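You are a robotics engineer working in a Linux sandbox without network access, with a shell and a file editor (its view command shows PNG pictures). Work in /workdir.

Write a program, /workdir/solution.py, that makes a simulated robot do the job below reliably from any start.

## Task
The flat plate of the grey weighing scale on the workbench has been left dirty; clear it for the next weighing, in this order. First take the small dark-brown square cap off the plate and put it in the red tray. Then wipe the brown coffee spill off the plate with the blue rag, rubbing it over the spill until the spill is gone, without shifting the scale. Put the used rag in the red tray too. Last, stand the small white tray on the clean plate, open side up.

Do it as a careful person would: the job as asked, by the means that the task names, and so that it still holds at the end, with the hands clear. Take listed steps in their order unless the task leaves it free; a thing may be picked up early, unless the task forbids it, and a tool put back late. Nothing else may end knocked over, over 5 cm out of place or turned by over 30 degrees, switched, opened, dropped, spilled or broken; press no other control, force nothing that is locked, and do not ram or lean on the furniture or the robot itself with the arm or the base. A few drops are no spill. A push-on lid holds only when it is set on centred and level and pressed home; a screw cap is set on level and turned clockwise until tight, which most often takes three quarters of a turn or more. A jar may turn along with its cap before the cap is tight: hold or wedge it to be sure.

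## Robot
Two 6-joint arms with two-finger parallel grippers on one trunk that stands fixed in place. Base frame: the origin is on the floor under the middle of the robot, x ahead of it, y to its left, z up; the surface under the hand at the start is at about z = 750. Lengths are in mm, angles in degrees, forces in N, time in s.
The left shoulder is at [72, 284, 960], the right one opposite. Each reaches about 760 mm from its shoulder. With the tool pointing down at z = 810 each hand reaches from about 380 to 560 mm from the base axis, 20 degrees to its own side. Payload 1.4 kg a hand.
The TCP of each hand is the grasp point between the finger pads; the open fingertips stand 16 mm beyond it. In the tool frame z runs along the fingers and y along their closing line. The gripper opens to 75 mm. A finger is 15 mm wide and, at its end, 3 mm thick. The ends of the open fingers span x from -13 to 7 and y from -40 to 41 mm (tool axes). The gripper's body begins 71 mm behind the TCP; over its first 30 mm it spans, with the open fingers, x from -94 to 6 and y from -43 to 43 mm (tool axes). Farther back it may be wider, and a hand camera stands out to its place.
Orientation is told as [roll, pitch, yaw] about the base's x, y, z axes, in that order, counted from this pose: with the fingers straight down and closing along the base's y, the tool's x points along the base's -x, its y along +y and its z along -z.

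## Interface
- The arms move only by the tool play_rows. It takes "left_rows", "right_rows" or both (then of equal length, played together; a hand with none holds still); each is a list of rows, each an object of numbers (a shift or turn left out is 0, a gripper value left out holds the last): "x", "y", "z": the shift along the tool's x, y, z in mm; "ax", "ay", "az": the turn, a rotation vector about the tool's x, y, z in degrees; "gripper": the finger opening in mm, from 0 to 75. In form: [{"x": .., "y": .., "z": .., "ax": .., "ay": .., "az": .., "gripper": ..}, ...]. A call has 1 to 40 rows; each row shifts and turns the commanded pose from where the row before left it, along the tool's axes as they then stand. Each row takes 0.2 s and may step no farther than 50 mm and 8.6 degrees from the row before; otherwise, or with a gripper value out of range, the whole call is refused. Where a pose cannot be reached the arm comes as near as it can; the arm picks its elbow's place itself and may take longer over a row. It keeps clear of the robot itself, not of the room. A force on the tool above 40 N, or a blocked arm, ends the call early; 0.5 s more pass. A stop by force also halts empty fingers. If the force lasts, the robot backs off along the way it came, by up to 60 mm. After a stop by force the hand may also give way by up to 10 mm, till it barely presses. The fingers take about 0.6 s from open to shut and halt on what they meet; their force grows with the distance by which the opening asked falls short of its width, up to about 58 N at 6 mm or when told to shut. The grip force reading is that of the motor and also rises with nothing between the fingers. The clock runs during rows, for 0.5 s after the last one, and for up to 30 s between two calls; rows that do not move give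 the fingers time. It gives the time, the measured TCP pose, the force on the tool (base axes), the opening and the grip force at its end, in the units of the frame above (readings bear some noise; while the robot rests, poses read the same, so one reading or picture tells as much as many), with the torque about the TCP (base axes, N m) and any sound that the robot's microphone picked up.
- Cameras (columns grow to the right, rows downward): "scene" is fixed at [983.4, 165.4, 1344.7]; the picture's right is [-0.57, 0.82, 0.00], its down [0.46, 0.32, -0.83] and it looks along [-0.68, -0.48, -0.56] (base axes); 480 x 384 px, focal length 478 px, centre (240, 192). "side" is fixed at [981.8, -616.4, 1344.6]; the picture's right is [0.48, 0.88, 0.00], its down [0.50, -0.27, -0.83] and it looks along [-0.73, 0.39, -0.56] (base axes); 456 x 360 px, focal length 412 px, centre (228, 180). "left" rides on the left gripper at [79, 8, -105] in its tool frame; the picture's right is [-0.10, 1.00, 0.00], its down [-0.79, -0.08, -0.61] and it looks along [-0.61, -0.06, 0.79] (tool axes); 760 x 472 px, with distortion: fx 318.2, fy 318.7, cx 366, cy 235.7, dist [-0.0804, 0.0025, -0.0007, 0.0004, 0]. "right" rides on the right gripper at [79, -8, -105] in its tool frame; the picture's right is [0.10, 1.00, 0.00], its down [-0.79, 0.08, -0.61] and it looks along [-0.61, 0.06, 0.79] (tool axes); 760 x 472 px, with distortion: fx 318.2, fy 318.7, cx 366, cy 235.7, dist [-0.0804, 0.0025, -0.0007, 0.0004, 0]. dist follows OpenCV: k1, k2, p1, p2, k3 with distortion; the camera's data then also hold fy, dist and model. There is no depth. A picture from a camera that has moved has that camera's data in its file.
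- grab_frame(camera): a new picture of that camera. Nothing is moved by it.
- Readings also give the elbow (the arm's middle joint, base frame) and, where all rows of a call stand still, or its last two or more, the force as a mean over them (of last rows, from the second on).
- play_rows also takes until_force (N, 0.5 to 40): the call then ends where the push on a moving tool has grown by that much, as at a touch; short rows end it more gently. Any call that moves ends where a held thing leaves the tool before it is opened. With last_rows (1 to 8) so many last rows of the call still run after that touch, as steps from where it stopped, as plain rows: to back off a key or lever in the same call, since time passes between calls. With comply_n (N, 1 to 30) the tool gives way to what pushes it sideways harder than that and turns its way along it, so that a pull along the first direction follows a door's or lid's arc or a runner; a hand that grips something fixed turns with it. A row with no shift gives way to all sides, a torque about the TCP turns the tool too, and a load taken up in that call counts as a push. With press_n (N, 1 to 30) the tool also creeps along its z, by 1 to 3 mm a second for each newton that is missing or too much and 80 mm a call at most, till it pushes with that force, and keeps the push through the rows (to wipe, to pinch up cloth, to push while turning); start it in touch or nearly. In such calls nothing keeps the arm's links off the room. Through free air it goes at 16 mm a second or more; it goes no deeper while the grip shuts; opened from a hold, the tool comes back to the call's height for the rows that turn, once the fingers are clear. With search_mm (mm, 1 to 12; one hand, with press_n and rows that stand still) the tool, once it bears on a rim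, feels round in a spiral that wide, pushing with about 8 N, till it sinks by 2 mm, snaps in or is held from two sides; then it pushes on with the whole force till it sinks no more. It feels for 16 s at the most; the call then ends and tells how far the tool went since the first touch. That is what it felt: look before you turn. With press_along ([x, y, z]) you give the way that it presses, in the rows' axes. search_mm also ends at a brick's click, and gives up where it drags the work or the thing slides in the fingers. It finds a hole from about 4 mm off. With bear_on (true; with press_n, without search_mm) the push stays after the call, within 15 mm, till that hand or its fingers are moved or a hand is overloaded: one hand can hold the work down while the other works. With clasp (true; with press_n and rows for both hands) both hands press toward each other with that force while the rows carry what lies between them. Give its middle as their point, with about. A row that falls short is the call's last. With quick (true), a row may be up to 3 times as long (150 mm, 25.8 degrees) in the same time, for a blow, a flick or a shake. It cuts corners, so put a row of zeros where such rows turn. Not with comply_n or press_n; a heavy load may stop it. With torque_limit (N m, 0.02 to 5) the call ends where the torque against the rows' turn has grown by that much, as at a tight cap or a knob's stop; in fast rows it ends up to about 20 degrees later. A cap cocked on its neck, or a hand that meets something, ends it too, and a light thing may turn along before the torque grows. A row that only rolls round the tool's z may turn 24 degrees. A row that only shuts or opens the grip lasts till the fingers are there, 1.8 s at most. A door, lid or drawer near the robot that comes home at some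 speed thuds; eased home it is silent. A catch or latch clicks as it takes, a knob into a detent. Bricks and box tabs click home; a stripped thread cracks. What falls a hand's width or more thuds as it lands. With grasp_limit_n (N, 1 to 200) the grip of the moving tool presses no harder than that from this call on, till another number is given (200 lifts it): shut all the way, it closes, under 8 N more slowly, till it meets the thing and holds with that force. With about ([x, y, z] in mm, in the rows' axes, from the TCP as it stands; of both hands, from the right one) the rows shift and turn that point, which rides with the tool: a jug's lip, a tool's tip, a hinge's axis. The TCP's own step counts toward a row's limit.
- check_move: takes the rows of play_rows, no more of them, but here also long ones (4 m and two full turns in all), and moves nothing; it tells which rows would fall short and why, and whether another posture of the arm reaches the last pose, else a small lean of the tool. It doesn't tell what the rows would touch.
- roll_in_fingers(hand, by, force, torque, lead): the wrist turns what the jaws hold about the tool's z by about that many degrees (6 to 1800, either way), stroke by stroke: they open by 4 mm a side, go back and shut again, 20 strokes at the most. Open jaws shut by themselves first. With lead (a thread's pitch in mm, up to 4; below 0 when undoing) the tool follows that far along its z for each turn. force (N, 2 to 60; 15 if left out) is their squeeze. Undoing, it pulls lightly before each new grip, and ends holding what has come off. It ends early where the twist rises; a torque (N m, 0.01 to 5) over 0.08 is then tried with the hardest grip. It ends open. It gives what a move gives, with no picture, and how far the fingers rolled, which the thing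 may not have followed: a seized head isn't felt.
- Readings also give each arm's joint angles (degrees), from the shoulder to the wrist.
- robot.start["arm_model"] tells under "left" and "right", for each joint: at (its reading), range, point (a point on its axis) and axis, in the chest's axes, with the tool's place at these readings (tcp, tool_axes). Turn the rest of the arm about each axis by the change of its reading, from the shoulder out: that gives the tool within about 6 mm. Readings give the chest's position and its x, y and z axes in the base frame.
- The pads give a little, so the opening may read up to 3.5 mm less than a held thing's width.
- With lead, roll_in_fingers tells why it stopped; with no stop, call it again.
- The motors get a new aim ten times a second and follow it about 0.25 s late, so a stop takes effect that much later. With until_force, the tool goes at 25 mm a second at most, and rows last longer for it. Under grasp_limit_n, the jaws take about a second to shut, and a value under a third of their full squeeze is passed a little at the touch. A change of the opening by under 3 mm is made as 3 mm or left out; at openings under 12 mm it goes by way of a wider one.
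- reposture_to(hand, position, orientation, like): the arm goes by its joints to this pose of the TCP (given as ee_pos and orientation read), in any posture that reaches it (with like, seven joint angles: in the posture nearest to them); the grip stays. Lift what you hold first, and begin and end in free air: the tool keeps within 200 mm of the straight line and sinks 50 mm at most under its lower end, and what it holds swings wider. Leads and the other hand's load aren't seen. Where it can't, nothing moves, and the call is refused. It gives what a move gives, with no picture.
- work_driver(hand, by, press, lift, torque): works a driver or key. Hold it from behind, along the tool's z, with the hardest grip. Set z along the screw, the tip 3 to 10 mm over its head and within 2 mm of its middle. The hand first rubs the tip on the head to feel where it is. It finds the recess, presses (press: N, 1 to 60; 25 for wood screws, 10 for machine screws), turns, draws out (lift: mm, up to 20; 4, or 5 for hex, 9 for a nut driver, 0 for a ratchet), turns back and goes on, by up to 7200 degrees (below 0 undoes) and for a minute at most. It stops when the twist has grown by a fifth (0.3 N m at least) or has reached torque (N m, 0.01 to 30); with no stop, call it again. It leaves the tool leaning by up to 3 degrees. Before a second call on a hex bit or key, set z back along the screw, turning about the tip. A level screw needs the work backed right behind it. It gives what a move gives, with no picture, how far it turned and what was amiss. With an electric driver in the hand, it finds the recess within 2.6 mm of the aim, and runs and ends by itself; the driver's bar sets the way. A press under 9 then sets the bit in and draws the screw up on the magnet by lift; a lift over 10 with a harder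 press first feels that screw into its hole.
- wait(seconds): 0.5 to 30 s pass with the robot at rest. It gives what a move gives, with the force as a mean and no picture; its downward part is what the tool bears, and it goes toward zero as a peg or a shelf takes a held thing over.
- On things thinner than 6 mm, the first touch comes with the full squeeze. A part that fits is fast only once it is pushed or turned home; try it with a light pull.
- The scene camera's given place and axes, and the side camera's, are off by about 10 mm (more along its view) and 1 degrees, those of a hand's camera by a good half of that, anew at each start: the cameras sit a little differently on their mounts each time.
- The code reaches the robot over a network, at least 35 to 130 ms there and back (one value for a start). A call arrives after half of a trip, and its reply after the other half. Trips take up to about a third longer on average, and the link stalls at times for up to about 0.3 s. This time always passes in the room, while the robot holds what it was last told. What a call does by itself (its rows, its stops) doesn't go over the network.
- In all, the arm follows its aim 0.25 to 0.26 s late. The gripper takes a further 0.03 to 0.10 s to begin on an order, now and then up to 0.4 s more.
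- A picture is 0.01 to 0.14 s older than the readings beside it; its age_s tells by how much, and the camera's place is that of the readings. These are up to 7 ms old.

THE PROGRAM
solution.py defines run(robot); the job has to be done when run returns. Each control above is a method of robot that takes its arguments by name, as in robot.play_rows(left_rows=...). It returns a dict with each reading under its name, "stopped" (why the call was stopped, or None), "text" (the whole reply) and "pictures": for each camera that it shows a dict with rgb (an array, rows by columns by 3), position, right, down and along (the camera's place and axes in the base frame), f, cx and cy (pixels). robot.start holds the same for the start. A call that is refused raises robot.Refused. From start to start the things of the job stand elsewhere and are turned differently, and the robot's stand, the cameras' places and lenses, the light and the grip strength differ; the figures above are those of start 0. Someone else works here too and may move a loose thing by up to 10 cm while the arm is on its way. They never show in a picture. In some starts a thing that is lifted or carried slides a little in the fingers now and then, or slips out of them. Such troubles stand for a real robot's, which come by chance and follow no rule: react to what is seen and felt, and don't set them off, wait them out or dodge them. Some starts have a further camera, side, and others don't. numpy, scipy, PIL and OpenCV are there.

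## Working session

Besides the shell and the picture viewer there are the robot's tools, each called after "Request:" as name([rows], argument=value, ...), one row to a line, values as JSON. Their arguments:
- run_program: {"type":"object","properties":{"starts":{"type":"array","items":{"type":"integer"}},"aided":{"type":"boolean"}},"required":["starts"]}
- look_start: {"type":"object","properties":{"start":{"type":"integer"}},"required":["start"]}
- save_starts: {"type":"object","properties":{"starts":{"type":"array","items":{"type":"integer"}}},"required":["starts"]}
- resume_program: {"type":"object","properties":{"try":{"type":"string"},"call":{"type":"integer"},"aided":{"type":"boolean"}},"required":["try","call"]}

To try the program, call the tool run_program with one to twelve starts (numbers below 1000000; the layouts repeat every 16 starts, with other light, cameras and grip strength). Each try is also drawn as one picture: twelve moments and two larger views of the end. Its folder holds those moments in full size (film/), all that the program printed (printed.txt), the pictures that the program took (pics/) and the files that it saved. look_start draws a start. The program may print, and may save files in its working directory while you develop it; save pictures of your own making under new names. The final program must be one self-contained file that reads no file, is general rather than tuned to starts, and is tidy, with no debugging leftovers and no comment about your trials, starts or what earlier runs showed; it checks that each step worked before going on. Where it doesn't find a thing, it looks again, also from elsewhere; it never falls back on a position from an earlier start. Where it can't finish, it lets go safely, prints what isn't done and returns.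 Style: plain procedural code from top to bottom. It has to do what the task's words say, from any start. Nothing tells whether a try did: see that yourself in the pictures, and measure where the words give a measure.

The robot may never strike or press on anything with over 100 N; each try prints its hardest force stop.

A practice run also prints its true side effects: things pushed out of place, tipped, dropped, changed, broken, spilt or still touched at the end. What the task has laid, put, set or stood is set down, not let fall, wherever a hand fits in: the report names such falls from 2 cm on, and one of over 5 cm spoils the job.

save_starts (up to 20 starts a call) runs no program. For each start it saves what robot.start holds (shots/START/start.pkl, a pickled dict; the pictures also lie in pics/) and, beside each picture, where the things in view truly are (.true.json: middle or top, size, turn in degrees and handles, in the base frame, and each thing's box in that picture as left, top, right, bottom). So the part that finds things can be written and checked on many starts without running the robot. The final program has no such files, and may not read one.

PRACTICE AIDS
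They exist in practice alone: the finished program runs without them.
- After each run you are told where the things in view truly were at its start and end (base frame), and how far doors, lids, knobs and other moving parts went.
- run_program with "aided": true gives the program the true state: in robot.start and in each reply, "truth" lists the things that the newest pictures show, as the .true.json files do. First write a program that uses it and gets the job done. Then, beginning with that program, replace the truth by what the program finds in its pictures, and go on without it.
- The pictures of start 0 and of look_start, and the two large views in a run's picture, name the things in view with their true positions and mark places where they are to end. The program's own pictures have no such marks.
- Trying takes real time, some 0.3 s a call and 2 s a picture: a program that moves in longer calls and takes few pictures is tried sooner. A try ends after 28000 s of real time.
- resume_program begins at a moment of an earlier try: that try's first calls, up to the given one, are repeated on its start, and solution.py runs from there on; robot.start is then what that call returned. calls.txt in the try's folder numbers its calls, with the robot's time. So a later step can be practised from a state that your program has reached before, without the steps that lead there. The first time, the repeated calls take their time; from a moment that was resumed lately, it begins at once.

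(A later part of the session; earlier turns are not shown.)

```bash
cd /workdir && ls && wc -l src/*.py solution.py && cat dev/brief.sh
```

```text
dev
pics
runs
shots
solution.py
src
start0
   621 src/a_see.py
   229 src/b_move.py
   527 src/c_job.py
    75 src/z_dev.py
  1452 solution.py
  2904 total
#!/bin/bash
# short form of a run's log
grep -v "search\|option\|check \|wide\|   fit \|   cap \|^lock\|\] look\|^       scale\|^       red tray\|^       white" /workdir/runs/$1/log.txt | sed 's/ tilt .*//; s/\[ */[/g; s/  */ /g' | cut -c1-${2:-150}
```

```bash
cd /workdir && cat src/a_see.py
```

```text
"""Clear the scale: cap into the red tray, wipe the spill, rag into the red tray, white tray onto the plate.

One arm does the job.  Its hand camera matches outlines of known size, which gives the places of the
things and the offsets of the arm's soft joints at once.  Every grasp is aimed anew from close by, and
every step is checked in a picture.  Lengths are in mm, angles in degrees, in the base frame.
"""
import re
from types import SimpleNamespace

import cv2
import numpy as np
from scipy.ndimage import gaussian_filter1d
from scipy.optimize import least_squares
from scipy.spatial.transform import Rotation

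BENCH = 750.0
PLATE = BENCH + 18
TRAY_FLOOR = BENCH + 4
PAN = np.array([0.0, 18.0, 0.0])
UP = np.array([0.0, 0.0, 1.0])
DOWN = np.diag([-1.0, 1.0, -1.0])
BEAM = np.array([[-70.0, -430.0, 797.0], [170.0, 430.0, 865.0]])  # the robot's own cross beam
BULK = np.array([(-94, -43, -71), (-94, 43, -71), (6, -52, -71), (6, 52, -71), (100, -22, -90), (100, 22, -90),
                 (-45, -45, -190), (-45, 45, -190)], float)  # corners of gripper, camera and wrist, in tool axes
FINGER = np.array([(x, y, z) for z, back, thick in ((16, -13, 3), (6, -20, 5), (-4, -28, 8), (-14, -35, 11),
                                                    (-24, -43, 15), (-34, -50, 17), (-44, -58, 20))
                   for x, y in ((7, 0), (7, thick), (-3, thick), (back, 0), (back, 3))], float)
RAG_HEIGHT = BENCH + 145  # a rag that hangs from the hand at this height clears the trays
TRIES = 6

# Length, width and height.  A thing's pose is x, y, z of its foot, two tilts and its yaw.
SIZE = {"scale": (170, 220, 18), "red tray": (150, 110, 35), "white tray": (125, 80, 20),
        "cap": (31, 27, 26), "rag": (157, 157, 2), "spill": (50, 50, 0)}
SYMMETRY = {"scale": 360, "red tray": 180, "white tray": 180, "cap": 90, "rag": 90, "spill": 1}

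# Lower and upper bounds on brightness, log(red / green) and log(blue / green), and how soft they are.
COLOURS = {"grey": ((-1.2, -0.07, -0.07), (9, 0.05, 0.06), (0.3, 0.04, 0.04)),
           "white": ((-0.6, -0.04, -0.11), (9, 0.07, 0.03), (0.3, 0.04, 0.04)),
           "green": ((-1.2, -0.16, -0.15), (9, -0.045, -0.04), (0.3, 0.04, 0.04)),
           "blue": ((-1.7, -0.36, 0.04), (9, -0.105, 0.23), (0.3, 0.04, 0.04)),
           "brown": ((-9, 0.2, -0.9), (-0.5, 0.55, -0.2), (0.3, 0.1, 0.1)),
           "red": ((-9, 0.5, -0.3), (9, 9, 0.25), (0.3, 0.2, 0.2)),
           "maroon": ((-9, 0.09, 0.015), (9, 0.48, 0.3), (0.3, 0.06, 0.06))}

# The estimate: offsets of the joints, turn and shift of the camera on its mount, poses of things, shift of the arm.
JOINTS, MOUNT_TURN, MOUNT_SHIFT = slice(0, 7), slice(7, 10), slice(10, 13)
SLOT = {"scale": slice(13, 19), "red tray": slice(19, 25), "white tray": slice(25, 31)}
ARM_SHIFT = slice(31, 34)


class Setback(Exception):
    """An attempt went wrong; it may be tried again."""


class OutOfReach(Setback):
    """The arm has no way to a place."""


# ---------------------------------------------------------------- geometry

def turn(vector):
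    return cv2.Rodrigues(np.radians(np.array(vector, float)))[0]


def turn_vector(axes):
    return Rotation.from_matrix(axes).as_rotvec(degrees=True)


def wrap(angle, period=360.0):
    return (angle + period / 2) % period - period / 2


def bearing(vector):
    return np.degrees(np.arctan2(vector[1], vector[0]))


def heading(angle):
    return np.array([np.cos(np.radians(angle)), np.sin(np.radians(angle)), 0.0])


def thing_axes(pose):
    return turn([pose[3], pose[4], 0]) @ turn([0, 0, pose[5]])


def to_base(pose, points):
    return np.asarray(points) @ thing_axes(pose).T + pose[:3]


def to_thing(pose, points):
    return (np.asarray(points) - pose[:3]) @ thing_axes(pose)


def inside(name, pose, points, margin=0.0):
    """Whether the points lie over the thing, at least the margin within its outline."""
    return np.all(np.abs(to_thing(pose, points)[..., :2]) < np.array(SIZE[name][:2]) / 2 - margin, axis=-1)


def outline(length, width, radius, step, middle=(0, 0)):
    """Points round a rounded rectangle, and their outward normals."""
    points, normals = [], []
    for quarter in range(4):
        out, along = heading(90 * quarter), heading(90 * quarter + 90)
        depth, half = np.array((length, width) if quarter % 2 == 0 else (width, length)) / 2 - radius
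        straight, bent = round(2 * half / step), round(np.pi / 2 * radius / step)
        for k in range(straight):
            points.append((depth + radius) * out + half * ((2 * k + 1) / straight - 1) * along)
            normals.append(out)
        for k in range(bent):
            normals.append(heading(90 * (quarter + (k + 0.5) / bent)))
            points.append(depth * out + half * along + radius * normals[-1])
    return np.array(points) + [*middle, 0], np.array(normals)


def patch(length, width, count, middle=(0, 0)):
    """Points over a rectangle; they have no normals."""
    steps = np.linspace(-0.5, 0.5, count)
    points = np.array([[middle[0] + length * a, middle[1] + width * b, 0] for a in steps for b in steps])
    return points, 0 * points


# What is seen in the plane of each thing's top.
MARKS = {
    "scale": [("step", *outline(170, 220, 20, 10)), ("green", *outline(60, 24, 0, 6, (0, -86))),
              ("dark", *outline(18, 18, 9, 3.5, (55, -86))), ("grey", *patch(130, 150, 3, (0, 20)))],
    "red tray": [("red rim", *outline(147, 107, 11, 8)), ("red", *patch(130, 90, 5))],
    "white tray": [("white rim", *outline(122.5, 77.5, 11, 6)), ("white", *patch(95, 50, 4))],
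    "cap": [("step", *outline(31, 27, 0, 5)), ("maroon", *outline(31, 27, 0, 5)), ("maroon", *patch(23, 19, 5))],
    "rag": [("blue", *outline(157, 157, 0, 16)), ("blue", *patch(135, 135, 6))],
    "spill": [("brown", *patch(20, 20, 4)), ("grey", outline(80, 80, 40, 16)[0], np.zeros((16, 3)))],
}


# ---------------------------------------------------------------- pictures

def colour_planes(rgb):
    """Brightness, log(red / green) and log(blue / green) of a picture."""
    log = np.log(cv2.GaussianBlur(rgb.astype(np.float32), (0, 0), 0.7) + 10)
    return np.dstack([log.mean(axis=2), log[..., 0] - log[..., 1], log[..., 2] - log[..., 1]])


def bench_colour(planes):
    """The colour that a picture gives to the bright, nearly grey bench."""
    grey = planes[(planes[..., 0] < 5.55) & (np.abs(planes[..., 1:]).max(axis=2) < 0.25)]
    return np.median(grey[grey[:, 0] >= np.percentile(grey[:, 0], 85)], axis=0)


def make_view(picture, tint=None):
    """A picture in colours counted from the bench's, with its camera.  Hidden pixels are NaN."""
    planes = colour_planes(picture["rgb"])
    bench = bench_colour(planes)
    if tint is not None:
        bench[1:] = tint
    planes -= bench
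    planes[[0, -1]] = planes[:, [0, -1]] = np.nan
    axes = np.array([picture["right"], picture["down"], picture["along"]], float).T
    told = np.array(picture["position"], float), Rotation.from_matrix(axes).as_matrix()
    return SimpleNamespace(picture=picture, planes=planes, tint=bench[1:], told=told, eye=told)


def project(view, points):
    local = (points - view.eye[0]) @ view.eye[1]
    flat = local[..., :2] / np.maximum(local[..., 2:], 1e-3)
    squared = np.minimum((flat ** 2).sum(axis=-1, keepdims=True), 3.5)
    lens = view.picture
    k1, k2 = lens.get("dist", (0, 0))[:2]
    return flat * (1 + k1 * squared + k2 * squared ** 2) * [lens["f"], lens.get("fy", lens["f"])] + [lens["cx"], lens["cy"]]


def sample(view, points):
    """The colours at a two-dimensional array of points; NaN where they are hidden, also behind the beam."""
    pixels = np.clip(project(view, points), -9, 9999).astype(np.float32)
    colours = cv2.remap(view.planes, pixels, None, cv2.INTER_LINEAR, borderMode=cv2.BORDER_REPLICATE)
    low, high = ((corner - view.eye[0]) / (points - view.eye[0] + 1e-6) for corner in BEAM + [[-6], [6]])
    enter, leave = np.minimum(low, high).max(axis=-1), np.maximum(low, high).min(axis=-1)
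    colours[np.maximum(enter, 0) < np.minimum(leave, 1)] = np.nan
    return colours


def hide(view, points, border):
    """Blank out the hull of some points."""
    hull = cv2.convexHull(np.clip(project(view, points), -3000, 3000).astype(np.int32))
    mask = cv2.fillConvexPoly(np.zeros(view.planes.shape[:2], np.uint8), hull, 1)
    view.planes[cv2.dilate(mask, np.ones((2 * border + 1,) * 2)) > 0] = np.nan


def grid(middle, span, step, z):
    steps = np.arange(-round(span / step), round(span / step) + 1) * step
    x, y = np.meshgrid(middle[0] + steps, middle[1] + steps)
    return np.dstack([x, y, np.full_like(x, z)])


def likeness(colour, planes):
    """From 0 to 1, how well the pixels match a colour."""
    low, high, soft = np.float32(COLOURS[colour])
    return np.clip((np.minimum(planes - low, high - planes) / soft).min(axis=-1) + 0.5, 0, 1)


def edge_strength(kind, facing, deep, inner, on, outer, far):
    """How clearly five samples across an outline show an edge of that kind; from 1 on it is clear.

    A step has to be sharp, unlike a shadow; where the side wall faces the camera, it is darker than the top."""
    if kind == "step":
        across, before, after = (np.linalg.norm(change, axis=-1) for change in (inner - outer, deep - inner, outer - far))
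        return (np.where(facing, (inner - outer)[..., 0], across) - 0.8 * (before + after)) / 0.1
    if kind == "dark":
        return (outer - inner)[..., 0] / 0.2
    if kind == "white rim":
        return (2 * on - inner - outer)[..., 0] / 0.16
    if kind == "red rim":
        return (2 * on - inner - outer) @ np.float32([1, 1.3, 0]) / 0.2
    return 1.5 * (likeness(kind, inner) - likeness(kind, outer)) + 0 * on[..., 0]


def search(view, name, middle, span, foot, yaws, step):
    """Slide and turn a thing's marks over the picture.  Gives the best score (at most 1) and its pose."""
    margin = int(np.hypot(*SIZE[name][:2]) / 2 / step) + 2
    points = grid(middle, (round(span / step) + margin) * step, step, foot + SIZE[name][2])
    size = len(points) - 2 * margin
    on = sample(view, points)
    across = max(2.5, step, 1.5 * np.linalg.norm(points[margin, margin] - view.eye[0]) / view.picture["f"])
    near, far = ([cv2.warpAffine(on, np.c_[np.eye(2), -distance / step * heading(22.5 * k)[:2]], on.shape[:2],
                                 borderMode=cv2.BORDER_REPLICATE) for k in range(16)] for distance in (across, 2 * across))
    layers = []
    for kind, marks, normals in MARKS[name]:
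        if normals.any():
            edges = [edge_strength(kind, (view.eye[0] - points) @ heading(22.5 * k) > 0,
                                   far[k - 8], near[k - 8], on, near[k], far[k]) for k in range(16)]
            maps = [np.clip(edges[k] - np.clip(edges[k - 4], 0, None), 0, 1) for k in range(16)]
            maps = [(np.nan_to_num(m), np.isfinite(m)) for m in maps]
            maps = [(cv2.dilate(m, np.ones((3, 3))) * 1.5 + m * 0.5 - 0.8) * seen / 1.2 for m, seen in maps]
        else:
            maps = [np.nan_to_num(2 * likeness(kind, on) - 1.5) * 2] * 16
        layers.append((marks, np.degrees(np.arctan2(normals[:, 1], normals[:, 0])), maps))
    count = sum(len(marks) for marks, _, _ in layers)
    astray = np.linalg.norm(grid((0, 0), span, step, 0), axis=2).astype(np.float32) / span
    best_score, best_pose = -np.inf, None
    for yaw in yaws:
        total = -0.03 * count * astray
        for marks, angles, maps in layers:
            shifts = np.rint(marks @ turn([0, 0, yaw]).T / step).astype(int) + margin
            for (x, y, _), k in zip(shifts, np.rint((angles + yaw) / 22.5).astype(int) % 16):
                total += maps[k][y:y + size, x:x + size]
        row, column = np.unravel_index(total.argmax(), total.shape)
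        if total[row, column] > best_score:
            best_score = total[row, column]
            best_pose = np.array([*points[row + margin, column + margin, :2], foot, 0, 0, yaw], float)
    return best_score / count, best_pose


def match_edges(view, name, pose, reach):
    """Look across a thing's outlines for the nearest edges, so many third-widths of the probe each way."""
    found = []
    for kind, marks, normals in MARKS[name]:
        if not normals.any():
            continue
        marks = marks + SIZE[name][2] * UP
        points, out = to_base(pose, marks), normals @ thing_axes(pose).T
        probe = np.maximum(2.2, 1.6 * np.linalg.norm(points - view.eye[0], axis=1) / view.picture["f"])
        steps = np.arange(-reach - 6, reach + 7)
        line = points[:, None] + (steps * probe[:, None] / 3)[..., None] * out[:, None]
        planes = sample(view, line)
        facing = ((view.eye[0] - points) * out).sum(axis=1, keepdims=True) > 0
        strength = edge_strength(kind, facing, *(planes[:, k:k + 2 * reach + 1] for k in range(0, 13, 3)))
        seen = np.isfinite(strength[:, reach - 2:reach + 3]).all(axis=1)
        strength = gaussian_filter1d(np.nan_to_num(strength), 1.3, axis=1)
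        best = np.argmax(np.arcsinh(strength) * np.exp(-0.5 * (steps[6:-6] / reach) ** 2), axis=1)
        rows = np.arange(len(best))
        good = seen & (strength[rows, best] > 0.35) & (best > 0) & (best < 2 * reach)
        found.append((marks, normals, (line[rows, best + 6] - view.eye[0]) @ view.eye[1], probe, seen, good))
    return SimpleNamespace(**dict(zip(("marks", "normals", "rays", "probe", "seen", "good"),
                                      map(np.concatenate, zip(*found)))))


def edge_misfit(edges, eye, pose):
    """How far the matched edges lie from the outlines, in units of their uncertainty."""
    origin, rays = to_thing(pose, eye[0]), edges.rays @ eye[1].T @ thing_axes(pose)
    hits = origin + rays * ((edges.marks[:, 2] - origin[2]) / rays[:, 2])[:, None]
    return (((hits - edges.marks) * edges.normals).sum(axis=1) / (0.45 * edges.probe))[edges.good]


def find_fingertips(rgb, hand):
    """The pixels of the two open fingertips, each as a dark wedge with a blunt end, and how clear they are."""
    light = np.log(cv2.GaussianBlur(rgb.astype(np.float32), (0, 0), 0.7).mean(axis=2) + 40)
    wedge = np.array([(-3 - 0.05 * k, k, -1, 0) for k in range(2, 30, 3)]
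                     + [(3 + 0.78 * k, k, 0.79, -0.61) for k in range(1, 23, 2)]
                     + [(k, 0, 0, -1) for k in np.linspace(-2, 2, 6)])
    tips, scores = [], []
    for side in (-1, 1):
        middle = np.array([366 + 85 * side, 200])
        axes = turn([0, 0, 5.6 if hand == "right" else -5.6])[:2, :2] * [side, 1]
        total = 0
        for point, normal in zip(wedge[:, :2], wedge[:, 2:]):
            outer, inner = (cv2.getRectSubPix(light, (91, 91), (middle + axes @ (point + d * normal)).tolist())
                            for d in (1.5, -1.5))
            total = total + np.tanh((outer - inner) / 0.6) / len(wedge)
        total = cv2.resize(total, None, fx=4, fy=4, interpolation=cv2.INTER_CUBIC)
        _, score, _, peak = cv2.minMaxLoc(total)
        tips.append(middle + (np.array(peak) + 0.5) / 4 - 45.5)
< truncated lines 299-307 >
... np.array(s.reading[s.hand + "_ee_pos"], float), axes


def arm_chain(s, angles):
    """The rigid motion of the hand from the model's posture to these joint angles."""
    shift, axes = np.array(s.reading["chest position"], float), np.eye(3)
    for axis, point, at, angle in zip(s.arm["axis"], s.arm["point"], s.arm["at"], angles):
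        joint = turn(np.multiply(axis, angle - at))
        shift, axes = shift + axes @ (point - joint @ point), axes @ joint
    return shift, axes


def hand_pose(s, state=None):
    """Where the hand truly is: its reading, moved by the offsets of the joints."""
    angles, state = np.array(s.reading[s.hand + "_joint angles"], float), s.state if state is None else state
    shift, axes = arm_chain(s, angles)
    true_shift, true_axes = arm_chain(s, angles + state[JOINTS])
    position, tool = read_pose(s)
    error = true_axes @ axes.T
    return true_shift + error @ (position - shift) + state[ARM_SHIFT], error @ tool


def camera_pose(s, view, state):
    """Where the hand camera truly is."""
    (read_position, read_axes), (position, axes) = read_pose(s), hand_pose(s, state)
    mount = axes @ turn(state[MOUNT_TURN]) @ read_axes.T
    return position + axes @ state[MOUNT_SHIFT] + mount @ (view.told[0] - read_position), mount @ view.told[1]


def update(s, guess, misfit):
    """The state and covariance that best fit both the estimate so far and a new measurement."""
    weight = np.linalg.inv(np.linalg.cholesky(s.covariance))
    fit = least_squares(lambda x: np.r_[np.arcsinh(misfit(guess + x)), weight @ (guess + x - s.state)],
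                        np.zeros(len(guess)), method="lm", max_nfev=400)
    return guess + fit.x, np.linalg.inv(fit.jac.T @ fit.jac)


def loosen(s, part, spread):
    s.covariance[part, part] += np.diag(np.square(spread))


def hide_fingers(s, view):
    position, axes = hand_pose(s)
    half = s.reading[s.hand + "_finger_gap"] / 2
    finger = np.array([(7, 0, 17), (7, 3, 17), (-13, 0, 16), (-35, 0, -60), (7, 0, -71), (7, 22, -71), (7, 20, -45)])
    for side in (-1, 1):
        hide(view, ((finger + [0, half, 0]) * [1, side, 1]) @ axes.T + position, 4)
    body = np.array([(x, y, z) for x in (-20, 8) for y in (-62, 62) for z in (-65, -110)])
    hide(view, body @ axes.T + position, 4)


def hide_held_rag(s):
    """A used rag is not blue all over, so blank out all the room in which it hangs."""
    if s.held == "rag":
        position, axes = hand_pose(s)
        strip = np.array([(x, y, 16) for x in (-50, 55) for y in (-40, 40)]) @ axes.T + position
        hide(s.view, np.r_[strip, strip - 100 * UP], 0)


def fit_things(s, view, guess, names):
    """Refine camera and things together.  Gives state, covariance and the share of each outline that fits."""
    for reach in (9, 6, 4):
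        edges = {name: match_edges(view, name, guess[SLOT[name]], reach) for name in names}

        def misfit(state):
            eye = camera_pose(s, view, state)
            return np.concatenate([edge_misfit(edges[name], eye, state[SLOT[name]]) for name in names]
                                  + [(hand_pose(s, state)[0] - read_pose(s)[0]) / 20])

        guess, covariance = update(s, guess, misfit)
        view.eye = camera_pose(s, view, guess)
    fitting = {name: np.sum(np.abs(edge_misfit(edges[name], view.eye, guess[SLOT[name]])) < 1) for name in names}
    return guess, covariance, {name: (fitting[name] / len(e.seen), e.seen.mean()) for name, e in edges.items()}


def start_estimate(s, hand):
    """Begin with an arm: its hand may be tilted by several degrees, but lies near its reading."""
    s.hand, s.arm = hand, s.robot.start["arm_model"][hand]
    (position, s.commanded), s.angles = read_pose(s), np.array(s.reading[hand + "_joint angles"], float)
    s.places, s.tint, s.held, s.load = {}, None, None, None
    s.state = np.zeros(34)
    s.covariance = np.diag(np.square([2, 3, 0.01, 4, 5, 3, 2.5] + [0.6] * 3 + [7] * 3 + [1] * 18 + [25] * 3))
    s.state, s.covariance = update(s, s.state, lambda state: (hand_pose(s, state)[0] - position) / 7)


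def set_thing(s, name, pose, level=True):
    """Start afresh with a thing's pose; its height and tilt are left open unless it stands level."""
    part = SLOT[name]
    s.state[part] = pose
    s.covariance[part, :] = s.covariance[:, part] = 0
    loosen(s, part, [60, 60, 0.3, 0.2, 0.2, 20] if level else [60, 60, 10, 8, 8, 20])


def take_view(s):
    """A new picture from the working hand.  The joints' offsets drift as the joints turn."""
    angles = np.array(s.reading[s.hand + "_joint angles"], float)
    loosen(s, JOINTS, np.minimum(0.1 + 0.1 * np.sqrt(np.abs(angles - s.angles)), 0.6))
    s.angles = angles
    view = s.view = make_view(s.robot.grab_frame(camera=s.hand)["pictures"][s.hand], s.tint)
    view.eye, (position, axes) = camera_pose(s, view, s.state), hand_pose(s)
    view.mount = (view.eye[0] - position) @ axes, axes.T @ view.eye[1]
    hide_fingers(s, view)
    view.with_rag = view.planes.copy()
    blue = (np.nan_to_num(likeness("blue", view.planes)) > 0.5).astype(np.uint8)
    view.planes[cv2.dilate(cv2.erode(blue, np.ones((7, 7))), np.ones((13, 13))) > 0] = np.nan
    return view


def seat_camera(s, view, rgb):
    """Learn how the camera sits on the hand from where it sees the open fingertips."""
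    pixels, score = find_fingertips(rgb, s.hand)

    def misfit(state):
        position, axes = hand_pose(s, state)
        view.eye = camera_pose(s, view, state)
        return (project(view, np.array([(6, -39, 15.5), (6, 39, 15.5)]) @ axes.T + position) - pixels).ravel() / 1.5

    if score > 0.5:
        s.state, s.covariance = update(s, s.state, misfit)
    return score > 0.5


def lock_on(s, spot):
    """Find the red tray near a spot while the hand's true tilt is still unknown by several degrees."""
    name, view, trials, fits = "red tray", s.view, [], []
    for pitch in np.arange(-9, 10, 3):
        for roll in np.arange(-6, 7, 3):
            guess = s.state.copy()
            guess[MOUNT_TURN] += [roll, pitch, 0]
            view.eye = camera_pose(s, view, guess)
            score, guess[SLOT[name]] = search(view, name, spot, 180, BENCH, np.arange(0, 180, 6), 4)
            trials.append((score, guess))
    for score, guess in sorted(trials, key=lambda trial: -trial[0])[:4]:
        set_thing(s, name, guess[SLOT[name]])
        view.eye = camera_pose(s, view, guess)
        fits.append(fit_things(s, view, guess, [name]))
        note("lock", score, guess[MOUNT_TURN], guess[SLOT[name]], "%.2f/%.2f" % fits[-1][2][name], fits[-1][0][:7])  #DEV
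    state, covariance, shares = max(fits, key=lambda fit: np.dot(fit[2][name], (3, -2)))
    fitting, seen = shares[name]
    if fitting > max(0.55, 0.85 * seen):
        s.state, s.covariance, s.tint = state, covariance, view.tint
        s.places[name] = state[SLOT[name]].copy()
    return fitting, state[SLOT[name]][:3]


def visible_share(view, points):
    return np.isfinite(sample(view, points[None])[0, :, 0]).mean()


def marks_of(name, pose):
    return to_base(pose, np.concatenate([marks for _, marks, _ in MARKS[name]]) + SIZE[name][2] * UP)


def ground(s, points, margin=0.0):
    """The height of the bench, the scale or the trays under some points."""
    height = np.full(len(points), BENCH)
    for name in SLOT.keys() & s.places.keys():
        pose = s.places[name]
        over = inside(name, pose, points, -margin)
        if name != "scale":
            height[over] = np.maximum(height[over], pose[2] + 3)
            over &= ~inside(name, pose, points, margin + 3)
        height[over] = np.maximum(height[over], pose[2] + SIZE[name][2])
    return height


def uncertainty(s, view, name):
    """By how much the camera may well see a thing off its estimated place."""
    def seen_at(state):
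        position, axes = camera_pose(s, view, state)
        return (state[SLOT[name]][:3] - position) @ axes

    return np.linalg.norm([seen_at(s.state + step) for step in np.linalg.cholesky(s.covariance).T] - seen_at(s.state))


def search_thing(s, view, name, wanted):
    """Where the picture shows the scale or a tray, and whether that is a new place; None if it doesn't."""
    last, score, pose = s.places.get(name), -1, None
    if last is not None:
        span = np.clip(2.5 * uncertainty(s, view, name), 20, 50)
        note("   span", name, round(span))  #DEV
        score, pose = search(view, name, last, span, last[2], last[5] + np.arange(-6, 7, 2), 2)
        pose[3:5] = last[3:5]
        seen = visible_share(view, marks_of(name, last))
        if seen < 0.15 or score < (0 if name == "scale" else 0.3 * seen):
            pose = None
    best = None if pose is None else (pose, False)
    if wanted:
        middle, span, least = (s.middle, 340, 0.45) if last is None else (last, 150, 0.45)
        if name == "scale":
            spill_score, spill = search(view, "spill", middle, span, PLATE, [0], 3)
            middle, span = (spill, 70) if spill_score > 0.45 else (middle, span)
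            least = 0.17 if last is None or spill_score > 0.45 else 0.36
        for foot in (BENCH, PLATE) if name == "white tray" else (BENCH,):
            wide_score, pose = search(view, name, middle, span, foot, np.arange(0, SYMMETRY[name], 3), 2.5)
            least = max(least, 0.4 * visible_share(view, marks_of(name, pose)))
            fitting = name != "white tray" or inside("scale", s.places["scale"], pose[:3]) == (foot == PLATE)
            note("   wide", name, round(float(wide_score), 2), round(least, 2), pose)  #DEV
            if fitting and wide_score > max(least, score + 0.1):
                score, best = wide_score - 0.1, (pose, True)
    note("   search", name, round(float(score), 2), best)  #DEV
    return best


def look(s, *wanted):
    """Take a picture and bring the estimate up to date.  Gives the names of the things that it shows."""
    view = take_view(s)
    dev_keep(s, wanted)  #DEV
    for name in s.places.keys() & {"red tray", "white tray"}:
        loosen(s, SLOT[name], [3, 3, 0, 0, 0, 1.5])
    found = {name: search_thing(s, view, name, name in wanted) for name in SLOT if name != s.held}
    found = {name: result for name, result in found.items() if result}
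    before = s.state, s.covariance
    while found:
        s.state, s.covariance = before[0].copy(), before[1].copy()
        guess = s.state.copy()
        for name, (pose, new) in found.items():
            guess[SLOT[name]] = pose
            if new:
                set_thing(s, name, pose, name != "white tray" or stands_level(s, pose))
        view.eye = camera_pose(s, view, guess)
        state, covariance, shares = fit_things(s, view, guess, found)
        note("   fit", {n: "%.2f/%.2f" % v for n, v in shares.items()})  #DEV
        doubtful = [name for name, (fitting, seen) in shares.items() if fitting < max(0.12, 0.5 * seen)]
        if not doubtful:
            s.state, s.covariance, s.shares = state, covariance, shares
            s.places.update({name: state[SLOT[name]].copy() for name in SLOT if name in found or name in s.places})
            break
        del found[min(doubtful, key=lambda name: shares[name][0])]
    else:
        s.state, s.covariance = before
    view.eye = camera_pose(s, view, s.state)
    dev_look(s, found)  #DEV
    return set(found)


def stands_level(s, pose):
    """Whether the white tray is wholly on the scale or wholly off it."""
    on_scale = inside("scale", s.places["scale"], to_base(pose, outline(105, 60, 0, 15)[0]))
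    return on_scale.all() or not on_scale.any()


def see_cap(s):
    """The cap's pose in the newest picture, on whatever it stands; None if it isn't there.

    Its sides look like its top, so its outline is matched a little lower down."""
    middle, best_score, best = s.places.get("cap", s.guesses.get("cap", s.places["scale"])), 0.2, None
    for foot in (PLATE, BENCH + 2):
        score, pose = search(s.view, "cap", middle, 200, foot - 5, np.arange(0, 180, 15), 2)
        note("   cap", round(float(score), 2), pose)  #DEV
        below = ground(s, pose[None, :3])[0]
        if abs(below - foot) < 9 and score > best_score:
            best_score, best = score, search(s.view, "cap", pose, 8, below - 5, np.arange(0, 180, 4), 0.75)[1]
            best[2] = below
    return best


def largest_patch(mask):
    count, labels, stats, _ = cv2.connectedComponentsWithStats(mask.astype(np.uint8))
    return labels == (1 + np.argmax(stats[1:, cv2.CC_STAT_AREA]) if count > 1 else -1)


def rag_view(s):
    """The newest picture with the rag left in."""
    return SimpleNamespace(**{**vars(s.view), "planes": s.view.with_rag})


def blue_patch(s, middle, span, z):
    """The points of the largest blue patch that the newest picture shows at a height."""
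    points = grid(middle, span, 2, z)
    colours = sample(rag_view(s), points)
    return points[largest_patch(cv2.GaussianBlur(np.nan_to_num(likeness("blue", colours)), (0, 0), 1.5) > 0.5)]


def see_rag(s):
    """The rag's pose in the newest picture, flat or crumpled; None if it isn't there."""
    last = s.places.get("rag")
    blue = blue_patch(s, *((s.guesses.get("rag", s.middle), 300) if last is None else (last, 230)), BENCH + 10)
    if len(blue) < 400:
        return None
    score, pose = search(rag_view(s), "rag", blue.mean(axis=0), 80, BENCH, np.arange(0, 90, 3), 2)
    seen = visible_share(rag_view(s), marks_of("rag", pose))
    note("   rag", len(blue), round(float(score), 2), round(seen, 2), pose)  #DEV
    if score > max(0.25 if last is None else 0.12, 0.45 * seen):
        return pose
    if last is not None and np.sum(np.linalg.norm(blue[:, :2] - last[:2], axis=1) < 25) > 200:
        return last
    along = np.linalg.svd(blue - blue.mean(axis=0), full_matrices=False)[2][0]
    return np.r_[blue.mean(axis=0)[:2], ground(s, blue.mean(axis=0)[None])[0], 0, 0, bearing(along)]


def locate(s, name):
    """Look for a thing from where the hand is.  Gives its pose, or None."""
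    if name in SLOT:
        return s.places[name] if name in look(s, name) else None
    look(s)
    pose = see_cap(s) if name == "cap" else see_rag(s)
    if pose is not None:
        s.places[name] = pose
    dev_thing(s, name, pose)  #DEV
    return pose


def see_brown(s, points):
    """How much browner than the plate a square grid of its points is; NaN where they can't be judged."""
    points = to_base(s.places["scale"], points)
    colours = sample(s.view, points)
    glare = cv2.remap(s.view.picture["rgb"], project(s.view, points).astype(np.float32), None, cv2.INTER_LINEAR)
    seen = np.isfinite(colours[..., 0]) & (glare.max(axis=2) < 245)
    if seen.mean() < 0.15:
        return np.full(seen.shape, np.nan)
    brown = colours[..., 1] - colours[..., 2]
    brown = np.where(seen, np.clip(brown - np.median(brown[seen]), -0.1, 0.1), 0)
    dev_spill(s, cv2.GaussianBlur(brown, (0, 0), 2.5), seen)  #DEV
    return np.where(seen, cv2.GaussianBlur(brown, (0, 0), 2.5), np.nan)
```

```bash
cd /workdir && sed -n 292,312p src/a_see.py; cat src/b_move.py
```

```text
        for point, normal in zip(wedge[:, :2], wedge[:, 2:]):
            outer, inner = (cv2.getRectSubPix(light, (91, 91), (middle + axes @ (point + d * normal)).tolist())
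                            for d in (1.5, -1.5))
            total = total + np.tanh((outer - inner) / 0.6) / len(wedge)
        total = cv2.resize(total, None, fx=4, fy=4, interpolation=cv2.INTER_CUBIC)
        _, score, _, peak = cv2.minMaxLoc(total)
        tips.append(middle + (np.array(peak) + 0.5) / 4 - 45.5)
        scores.append(score)
    return np.array(tips), min(scores)


# ---------------------------------------------------------------- the estimate of arm and things

def read_pose(s):
    axes = Rotation.from_euler("xyz", s.reading[s.hand + "_orientation"], degrees=True).as_matrix() @ DOWN
    return np.array(s.reading[s.hand + "_ee_pos"], float), axes


def arm_chain(s, angles):
    """The rigid motion of the hand from the model's posture to these joint angles."""
    shift, axes = np.array(s.reading["chest position"], float), np.eye(3)


# ---------------------------------------------------------------- planning

def grip_axes(yaw, lean):
    """The hand pointing down, leaning about its closing line (above 0: fingers toward the camera's side)."""
    return turn([0, 0, yaw]) @ turn([0, lean, 0]) @ DOWN


def tips_at(point, axes, depth):
    """The hand pose that has the middle of the fingers, so far from their ends, at a point."""
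    return point - axes @ [-3, 0, 16 - depth], axes


def shifted(pose, shift):
    return pose[0] + shift, pose[1]


def backed(pose, distance):
    return shifted(pose, -distance * pose[1][:, 2])


def shoulder(s):
    return np.array(s.reading["chest position"]) + np.multiply(s.arm["point"][0], [1, 1, 0])


def polar(s, pose):
    """A hand pose as distance and bearing from the shoulder, height, twist of the wrist, and lean."""
    offset, yaw = pose[0] - shoulder(s), bearing(pose[1][:, 1]) - 90
    lean = turn_vector(turn([0, 0, -yaw]) @ pose[1] @ DOWN)
    return np.r_[np.hypot(*offset[:2]), bearing(offset), offset[2], wrap(yaw - bearing(offset)), lean]


def arc(s, start, goal, bulge, hump):
    """Hand poses on an arc round the shoulder, bowed outward and upward."""
    start, goal = polar(s, start), polar(s, goal)
    change = np.abs(goal - start)
    length = np.linalg.norm([change[0], np.radians(change[1]) * start[0], change[2]]) + bulge + hump
    poses = []
    for t in np.linspace(0, 1, 2 + min(int(max(length / 35, change[3] / 15, change[4:].max() / 8)), 17))[1:]:
        radius, azimuth, height, twist, *lean = start + t * (goal - start)
        bow = np.sin(np.pi * t)
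        poses.append((shoulder(s) + (radius + bulge * bow) * heading(azimuth) + (height + hump * bow) * UP,
                      turn([0, 0, azimuth + twist]) @ turn(lean) @ DOWN))
    return poses


def as_read(s, poses):
    """What the arm would read at these true poses."""
    (position, axes), (read_position, read_axes) = hand_pose(s), read_pose(s)
    return [(p + read_position - position, read_axes @ axes.T @ a) for p, a in poses]


def strain(s, pose):
    """A cost for coming near the end of reach, the wrist's stops, the shoulder, unknown ground or an obstacle."""
    position, axes = pose
    wrist = position - axes @ [45, 0, 166] - shoulder(s)
    slope = np.arctan2(axes[2, 2], axes[:, 2] @ heading(bearing(wrist)))
    out, up = np.hypot(*wrist[:2]) - 20 - 74 * np.cos(slope), wrist[2] - 74 * np.sin(slope)
    stretch = np.hypot(out, up)
    forearm = np.arctan2(up, out) - np.arccos(np.clip((stretch ** 2 - 6192) / (504 * stretch), -1, 1))
    corners = BULK @ axes.T + position
    bulk = (corners - shoulder(s))[:, :2]
    lines = [place[:2] - shoulder(s)[:2] for place in (s.middle, s.places.get("red tray", s.middle))]
    astray = np.min([np.linalg.norm(bulk - np.clip(bulk @ line / (line @ line), 0, 1)[:, None] * line, axis=1)
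                     for line in lines], axis=0)
    excess = [(stretch - 480) / 12, (np.degrees(forearm - slope) - 88) / 4, (abs(polar(s, pose)[3]) - 95) / 7,
              (100 - np.linalg.norm(bulk, axis=1).min()) / 15, (astray.max() - 210) / 30,
              (12 - np.linalg.norm(corners - np.clip(corners, *BEAM), axis=1).min()) / 3]
    excess += [4 - np.linalg.norm(corners - BULK @ a.T - p, axis=1).max() / 20 for p, a in s.bumps]
    return np.sum(np.maximum(excess, 0) ** 2)


def clearance(s, pose, gap):
    """The least height of the hand over bench, scale and trays; below 0 also when it is in the beam."""
    finger = FINGER + [0, gap / 2, 0]
    points = np.concatenate([finger, finger * [1, -1, 1], BULK]) @ pose[1].T + pose[0]
    return -99 if in_beam(points) else np.min(points[:, 2] - ground(s, points, 5))


def in_beam(points):
    return np.all((points > BEAM[0]) & (points < BEAM[1]), axis=1).any()


def load_clear(s, pose):
    if s.load is None:
        return True
    points = s.load @ pose[1].T + pose[0]
    return not in_beam(points) and np.min(points[:, 2] - ground(s, points, 5)) > 5


def rows_through(start, poses, step, angle):
    """Rows that lead the hand from one pose through some others."""
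    (position, axes), rows = start, []
    for goal, goal_axes in poses:
        spin = turn_vector(axes.T @ goal_axes)
        count = 1 + int(max(np.linalg.norm(goal - position) / step, np.linalg.norm(spin) / angle))
        for _ in range(count):
            row = np.r_[(goal - position) @ axes, spin] / count
            rows.append(dict(zip(("x", "y", "z", "ax", "ay", "az"), row.tolist())))
            axes = axes @ turn(spin / count)
        position = goal
    return rows


def route(s, poses, room):
    """A free way to the first of some poses, if the arm can go through them all with room to spare."""
    start, gap = hand_pose(s), s.reading[s.hand + "_finger_gap"]
    nudges = [shifted(pose, room * heading(angle)) for pose in poses[1:3] for angle in (180, 90, -90, 0)]
    for bulge, hump in ((0, 0), (60, 0), (0, 40), (120, 0), (70, 40), (180, 0)):
        way = arc(s, start, poses[0], bulge, hump)
        if not all(clearance(s, pose, gap) > 8 and load_clear(s, pose) for pose in way[:-1]):
            continue
        rows = rows_through((read_pose(s)[0], s.commanded), as_read(s, way + poses[1:]) + poses[:2] + nudges, 999, 999)
        answer = s.robot.check_move(**{s.hand + "_rows": rows})["text"]
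        note("      check", bulge, hump, len(way), len(rows), answer[:150])  #DEV
        if "fall short" not in answer:
            return way
        if int(re.search(r"\d+", answer).group()) >= len(way):
            break
    return None


def plan(s, options):
    """Of some options, each a cost and a list of hand poses, the cheapest that works, and the way there."""
    options = [(cost + max(strain(s, pose) for pose in as_read(s, poses)), poses) for cost, poses in options]
    options.sort(key=lambda option: option[0])
    options = options[:16] + [option for option in options[16:64] if option[0] < options[0][0] + 15]
    for first in range(0, len(options), 16):
        for room in (12, 0) if len(options[0][1]) > 1 else (0,):
            for cost, poses in options[first:first + 16]:
                note("    option", round(float(cost), 2), poses[-1][0], polar(s, poses[-1]))  #DEV
                way = route(s, poses, room)
                if way:
                    return way, poses
    raise OutOfReach("no way to reach the place")


# ---------------------------------------------------------------- moving

def move(s, poses=(), step=25, rest=0, gap=None, **options):
    """Lead the hand through some true poses, allowing for how far it lies off its command; then rest for some rows."""
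    position, axes = hand_pose(s)
    poses = [(p, s.commanded @ axes.T @ a) for p, a in poses]
    rows = rows_through((position, s.commanded), poses, step, 7) + [{} for _ in range(rest)]
    if gap is not None:
        rows[0]["gripper"] = gap
    for first in range(0, len(rows), 40):
        s.reading = s.robot.play_rows(**{s.hand + "_rows": rows[first:first + 40]}, **options)
        dev_move(s, poses, options)  #DEV
        if s.reading["stopped"]:
            s.commanded = read_pose(s)[1]
            s.bumps += [hand_pose(s)] * ("left the tool" not in s.reading["stopped"])
            raise Setback(s.reading["stopped"])
    if poses:
        s.commanded = poses[-1][1]


def settle(s, pose, within=2.0):
    """Go to a pose close by and work off the joints' friction; ease off if the hand is held back."""
    pushed = np.zeros(3)
    for count in range(5):
        position, axes = hand_pose(s)
        off = pose[0] - position
        if np.linalg.norm(off) < within and np.linalg.norm(turn_vector(axes.T @ pose[1])) < within:
            return
        pushed += off * (count > 0)
        if count > 1 and np.linalg.norm(off) > 15:
            s.bumps.append(pose)
            move(s, [(position - pushed, axes)], step=15)
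            raise Setback("something is in the way")
        move(s, [pose], step=15)


def follow(s, way):
    stride = 4 if s.load is None else 2
    for first in range(0, len(way), stride):
        move(s, way[first:first + stride])
    settle(s, way[-1], 5)


def grip(s, gap, force=200):
    move(s, rest=1, gap=gap, grasp_limit_n=force)
    return s.reading[s.hand + "_finger_gap"]


def pressing(s, force):
    return {"press_n": force, "press_along": (-UP @ read_pose(s)[1]).tolist()}


def touch_down(s, force):
    """Sink until the hand, or what it holds, bears on something."""
    for _ in range(8):
        height = hand_pose(s)[0][2]
        move(s, rest=6, **pressing(s, force))
        if height - hand_pose(s)[0][2] < 6:
            return


def view_from(s, points, lowest=890):
    """Take the hand to where its camera sees some points well, if there is such a place."""
    middle, here, options = points.mean(axis=0), hand_pose(s), []
    for twist in (-100, -70, -35, 0, 35, 70, 100):
        yaw = bearing(middle - shoulder(s)) + twist
        for lean in (-20, 0, 15):
            axes = grip_axes(yaw, lean)
            for ahead in (-120, -70, -20, 30):
                for aside in (-150, -100, -50, 0, 50, 100, 150):
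                    for height in (lowest, lowest + 40, lowest + 80):
                        position = np.r_[(middle + ahead * heading(yaw) + aside * heading(yaw + 90))[:2], height]
                        eye = position + axes @ s.view.mount[0], axes @ s.view.mount[1]
                        share = visible_share(SimpleNamespace(**{**vars(s.view), "eye": eye}), points)
                        distance = np.linalg.norm(eye[0] - middle)
                        cost = (distance ** 2 / (eye[0][2] - middle[2]) / 200
                                + np.linalg.norm(position - here[0]) / 400 + abs(twist) / 200)
                        if share > 0.25 and abs(polar(s, (position, axes))[1]) < 115:
                            options.append((share, cost, [(position, axes)]))
    most = max([0.5] + [share for share, _, _ in options])
    options = sorted([(cost - 12 * share / most, poses) for share, cost, poses in options], key=lambda option: option[0])[:500]
    try:
        follow(s, plan(s, [option for option in options if clearance(s, option[1][0], 75) > 20])[0])
    except OutOfReach:
        return False
    return True


def disc(middle, radius):
    """Points over a disc at the height of the plate."""
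    return np.array([[*middle[:2], PLATE] + r * radius * heading(a) for r in (0.5, 1) for a in range(0, 360, 20)])
```

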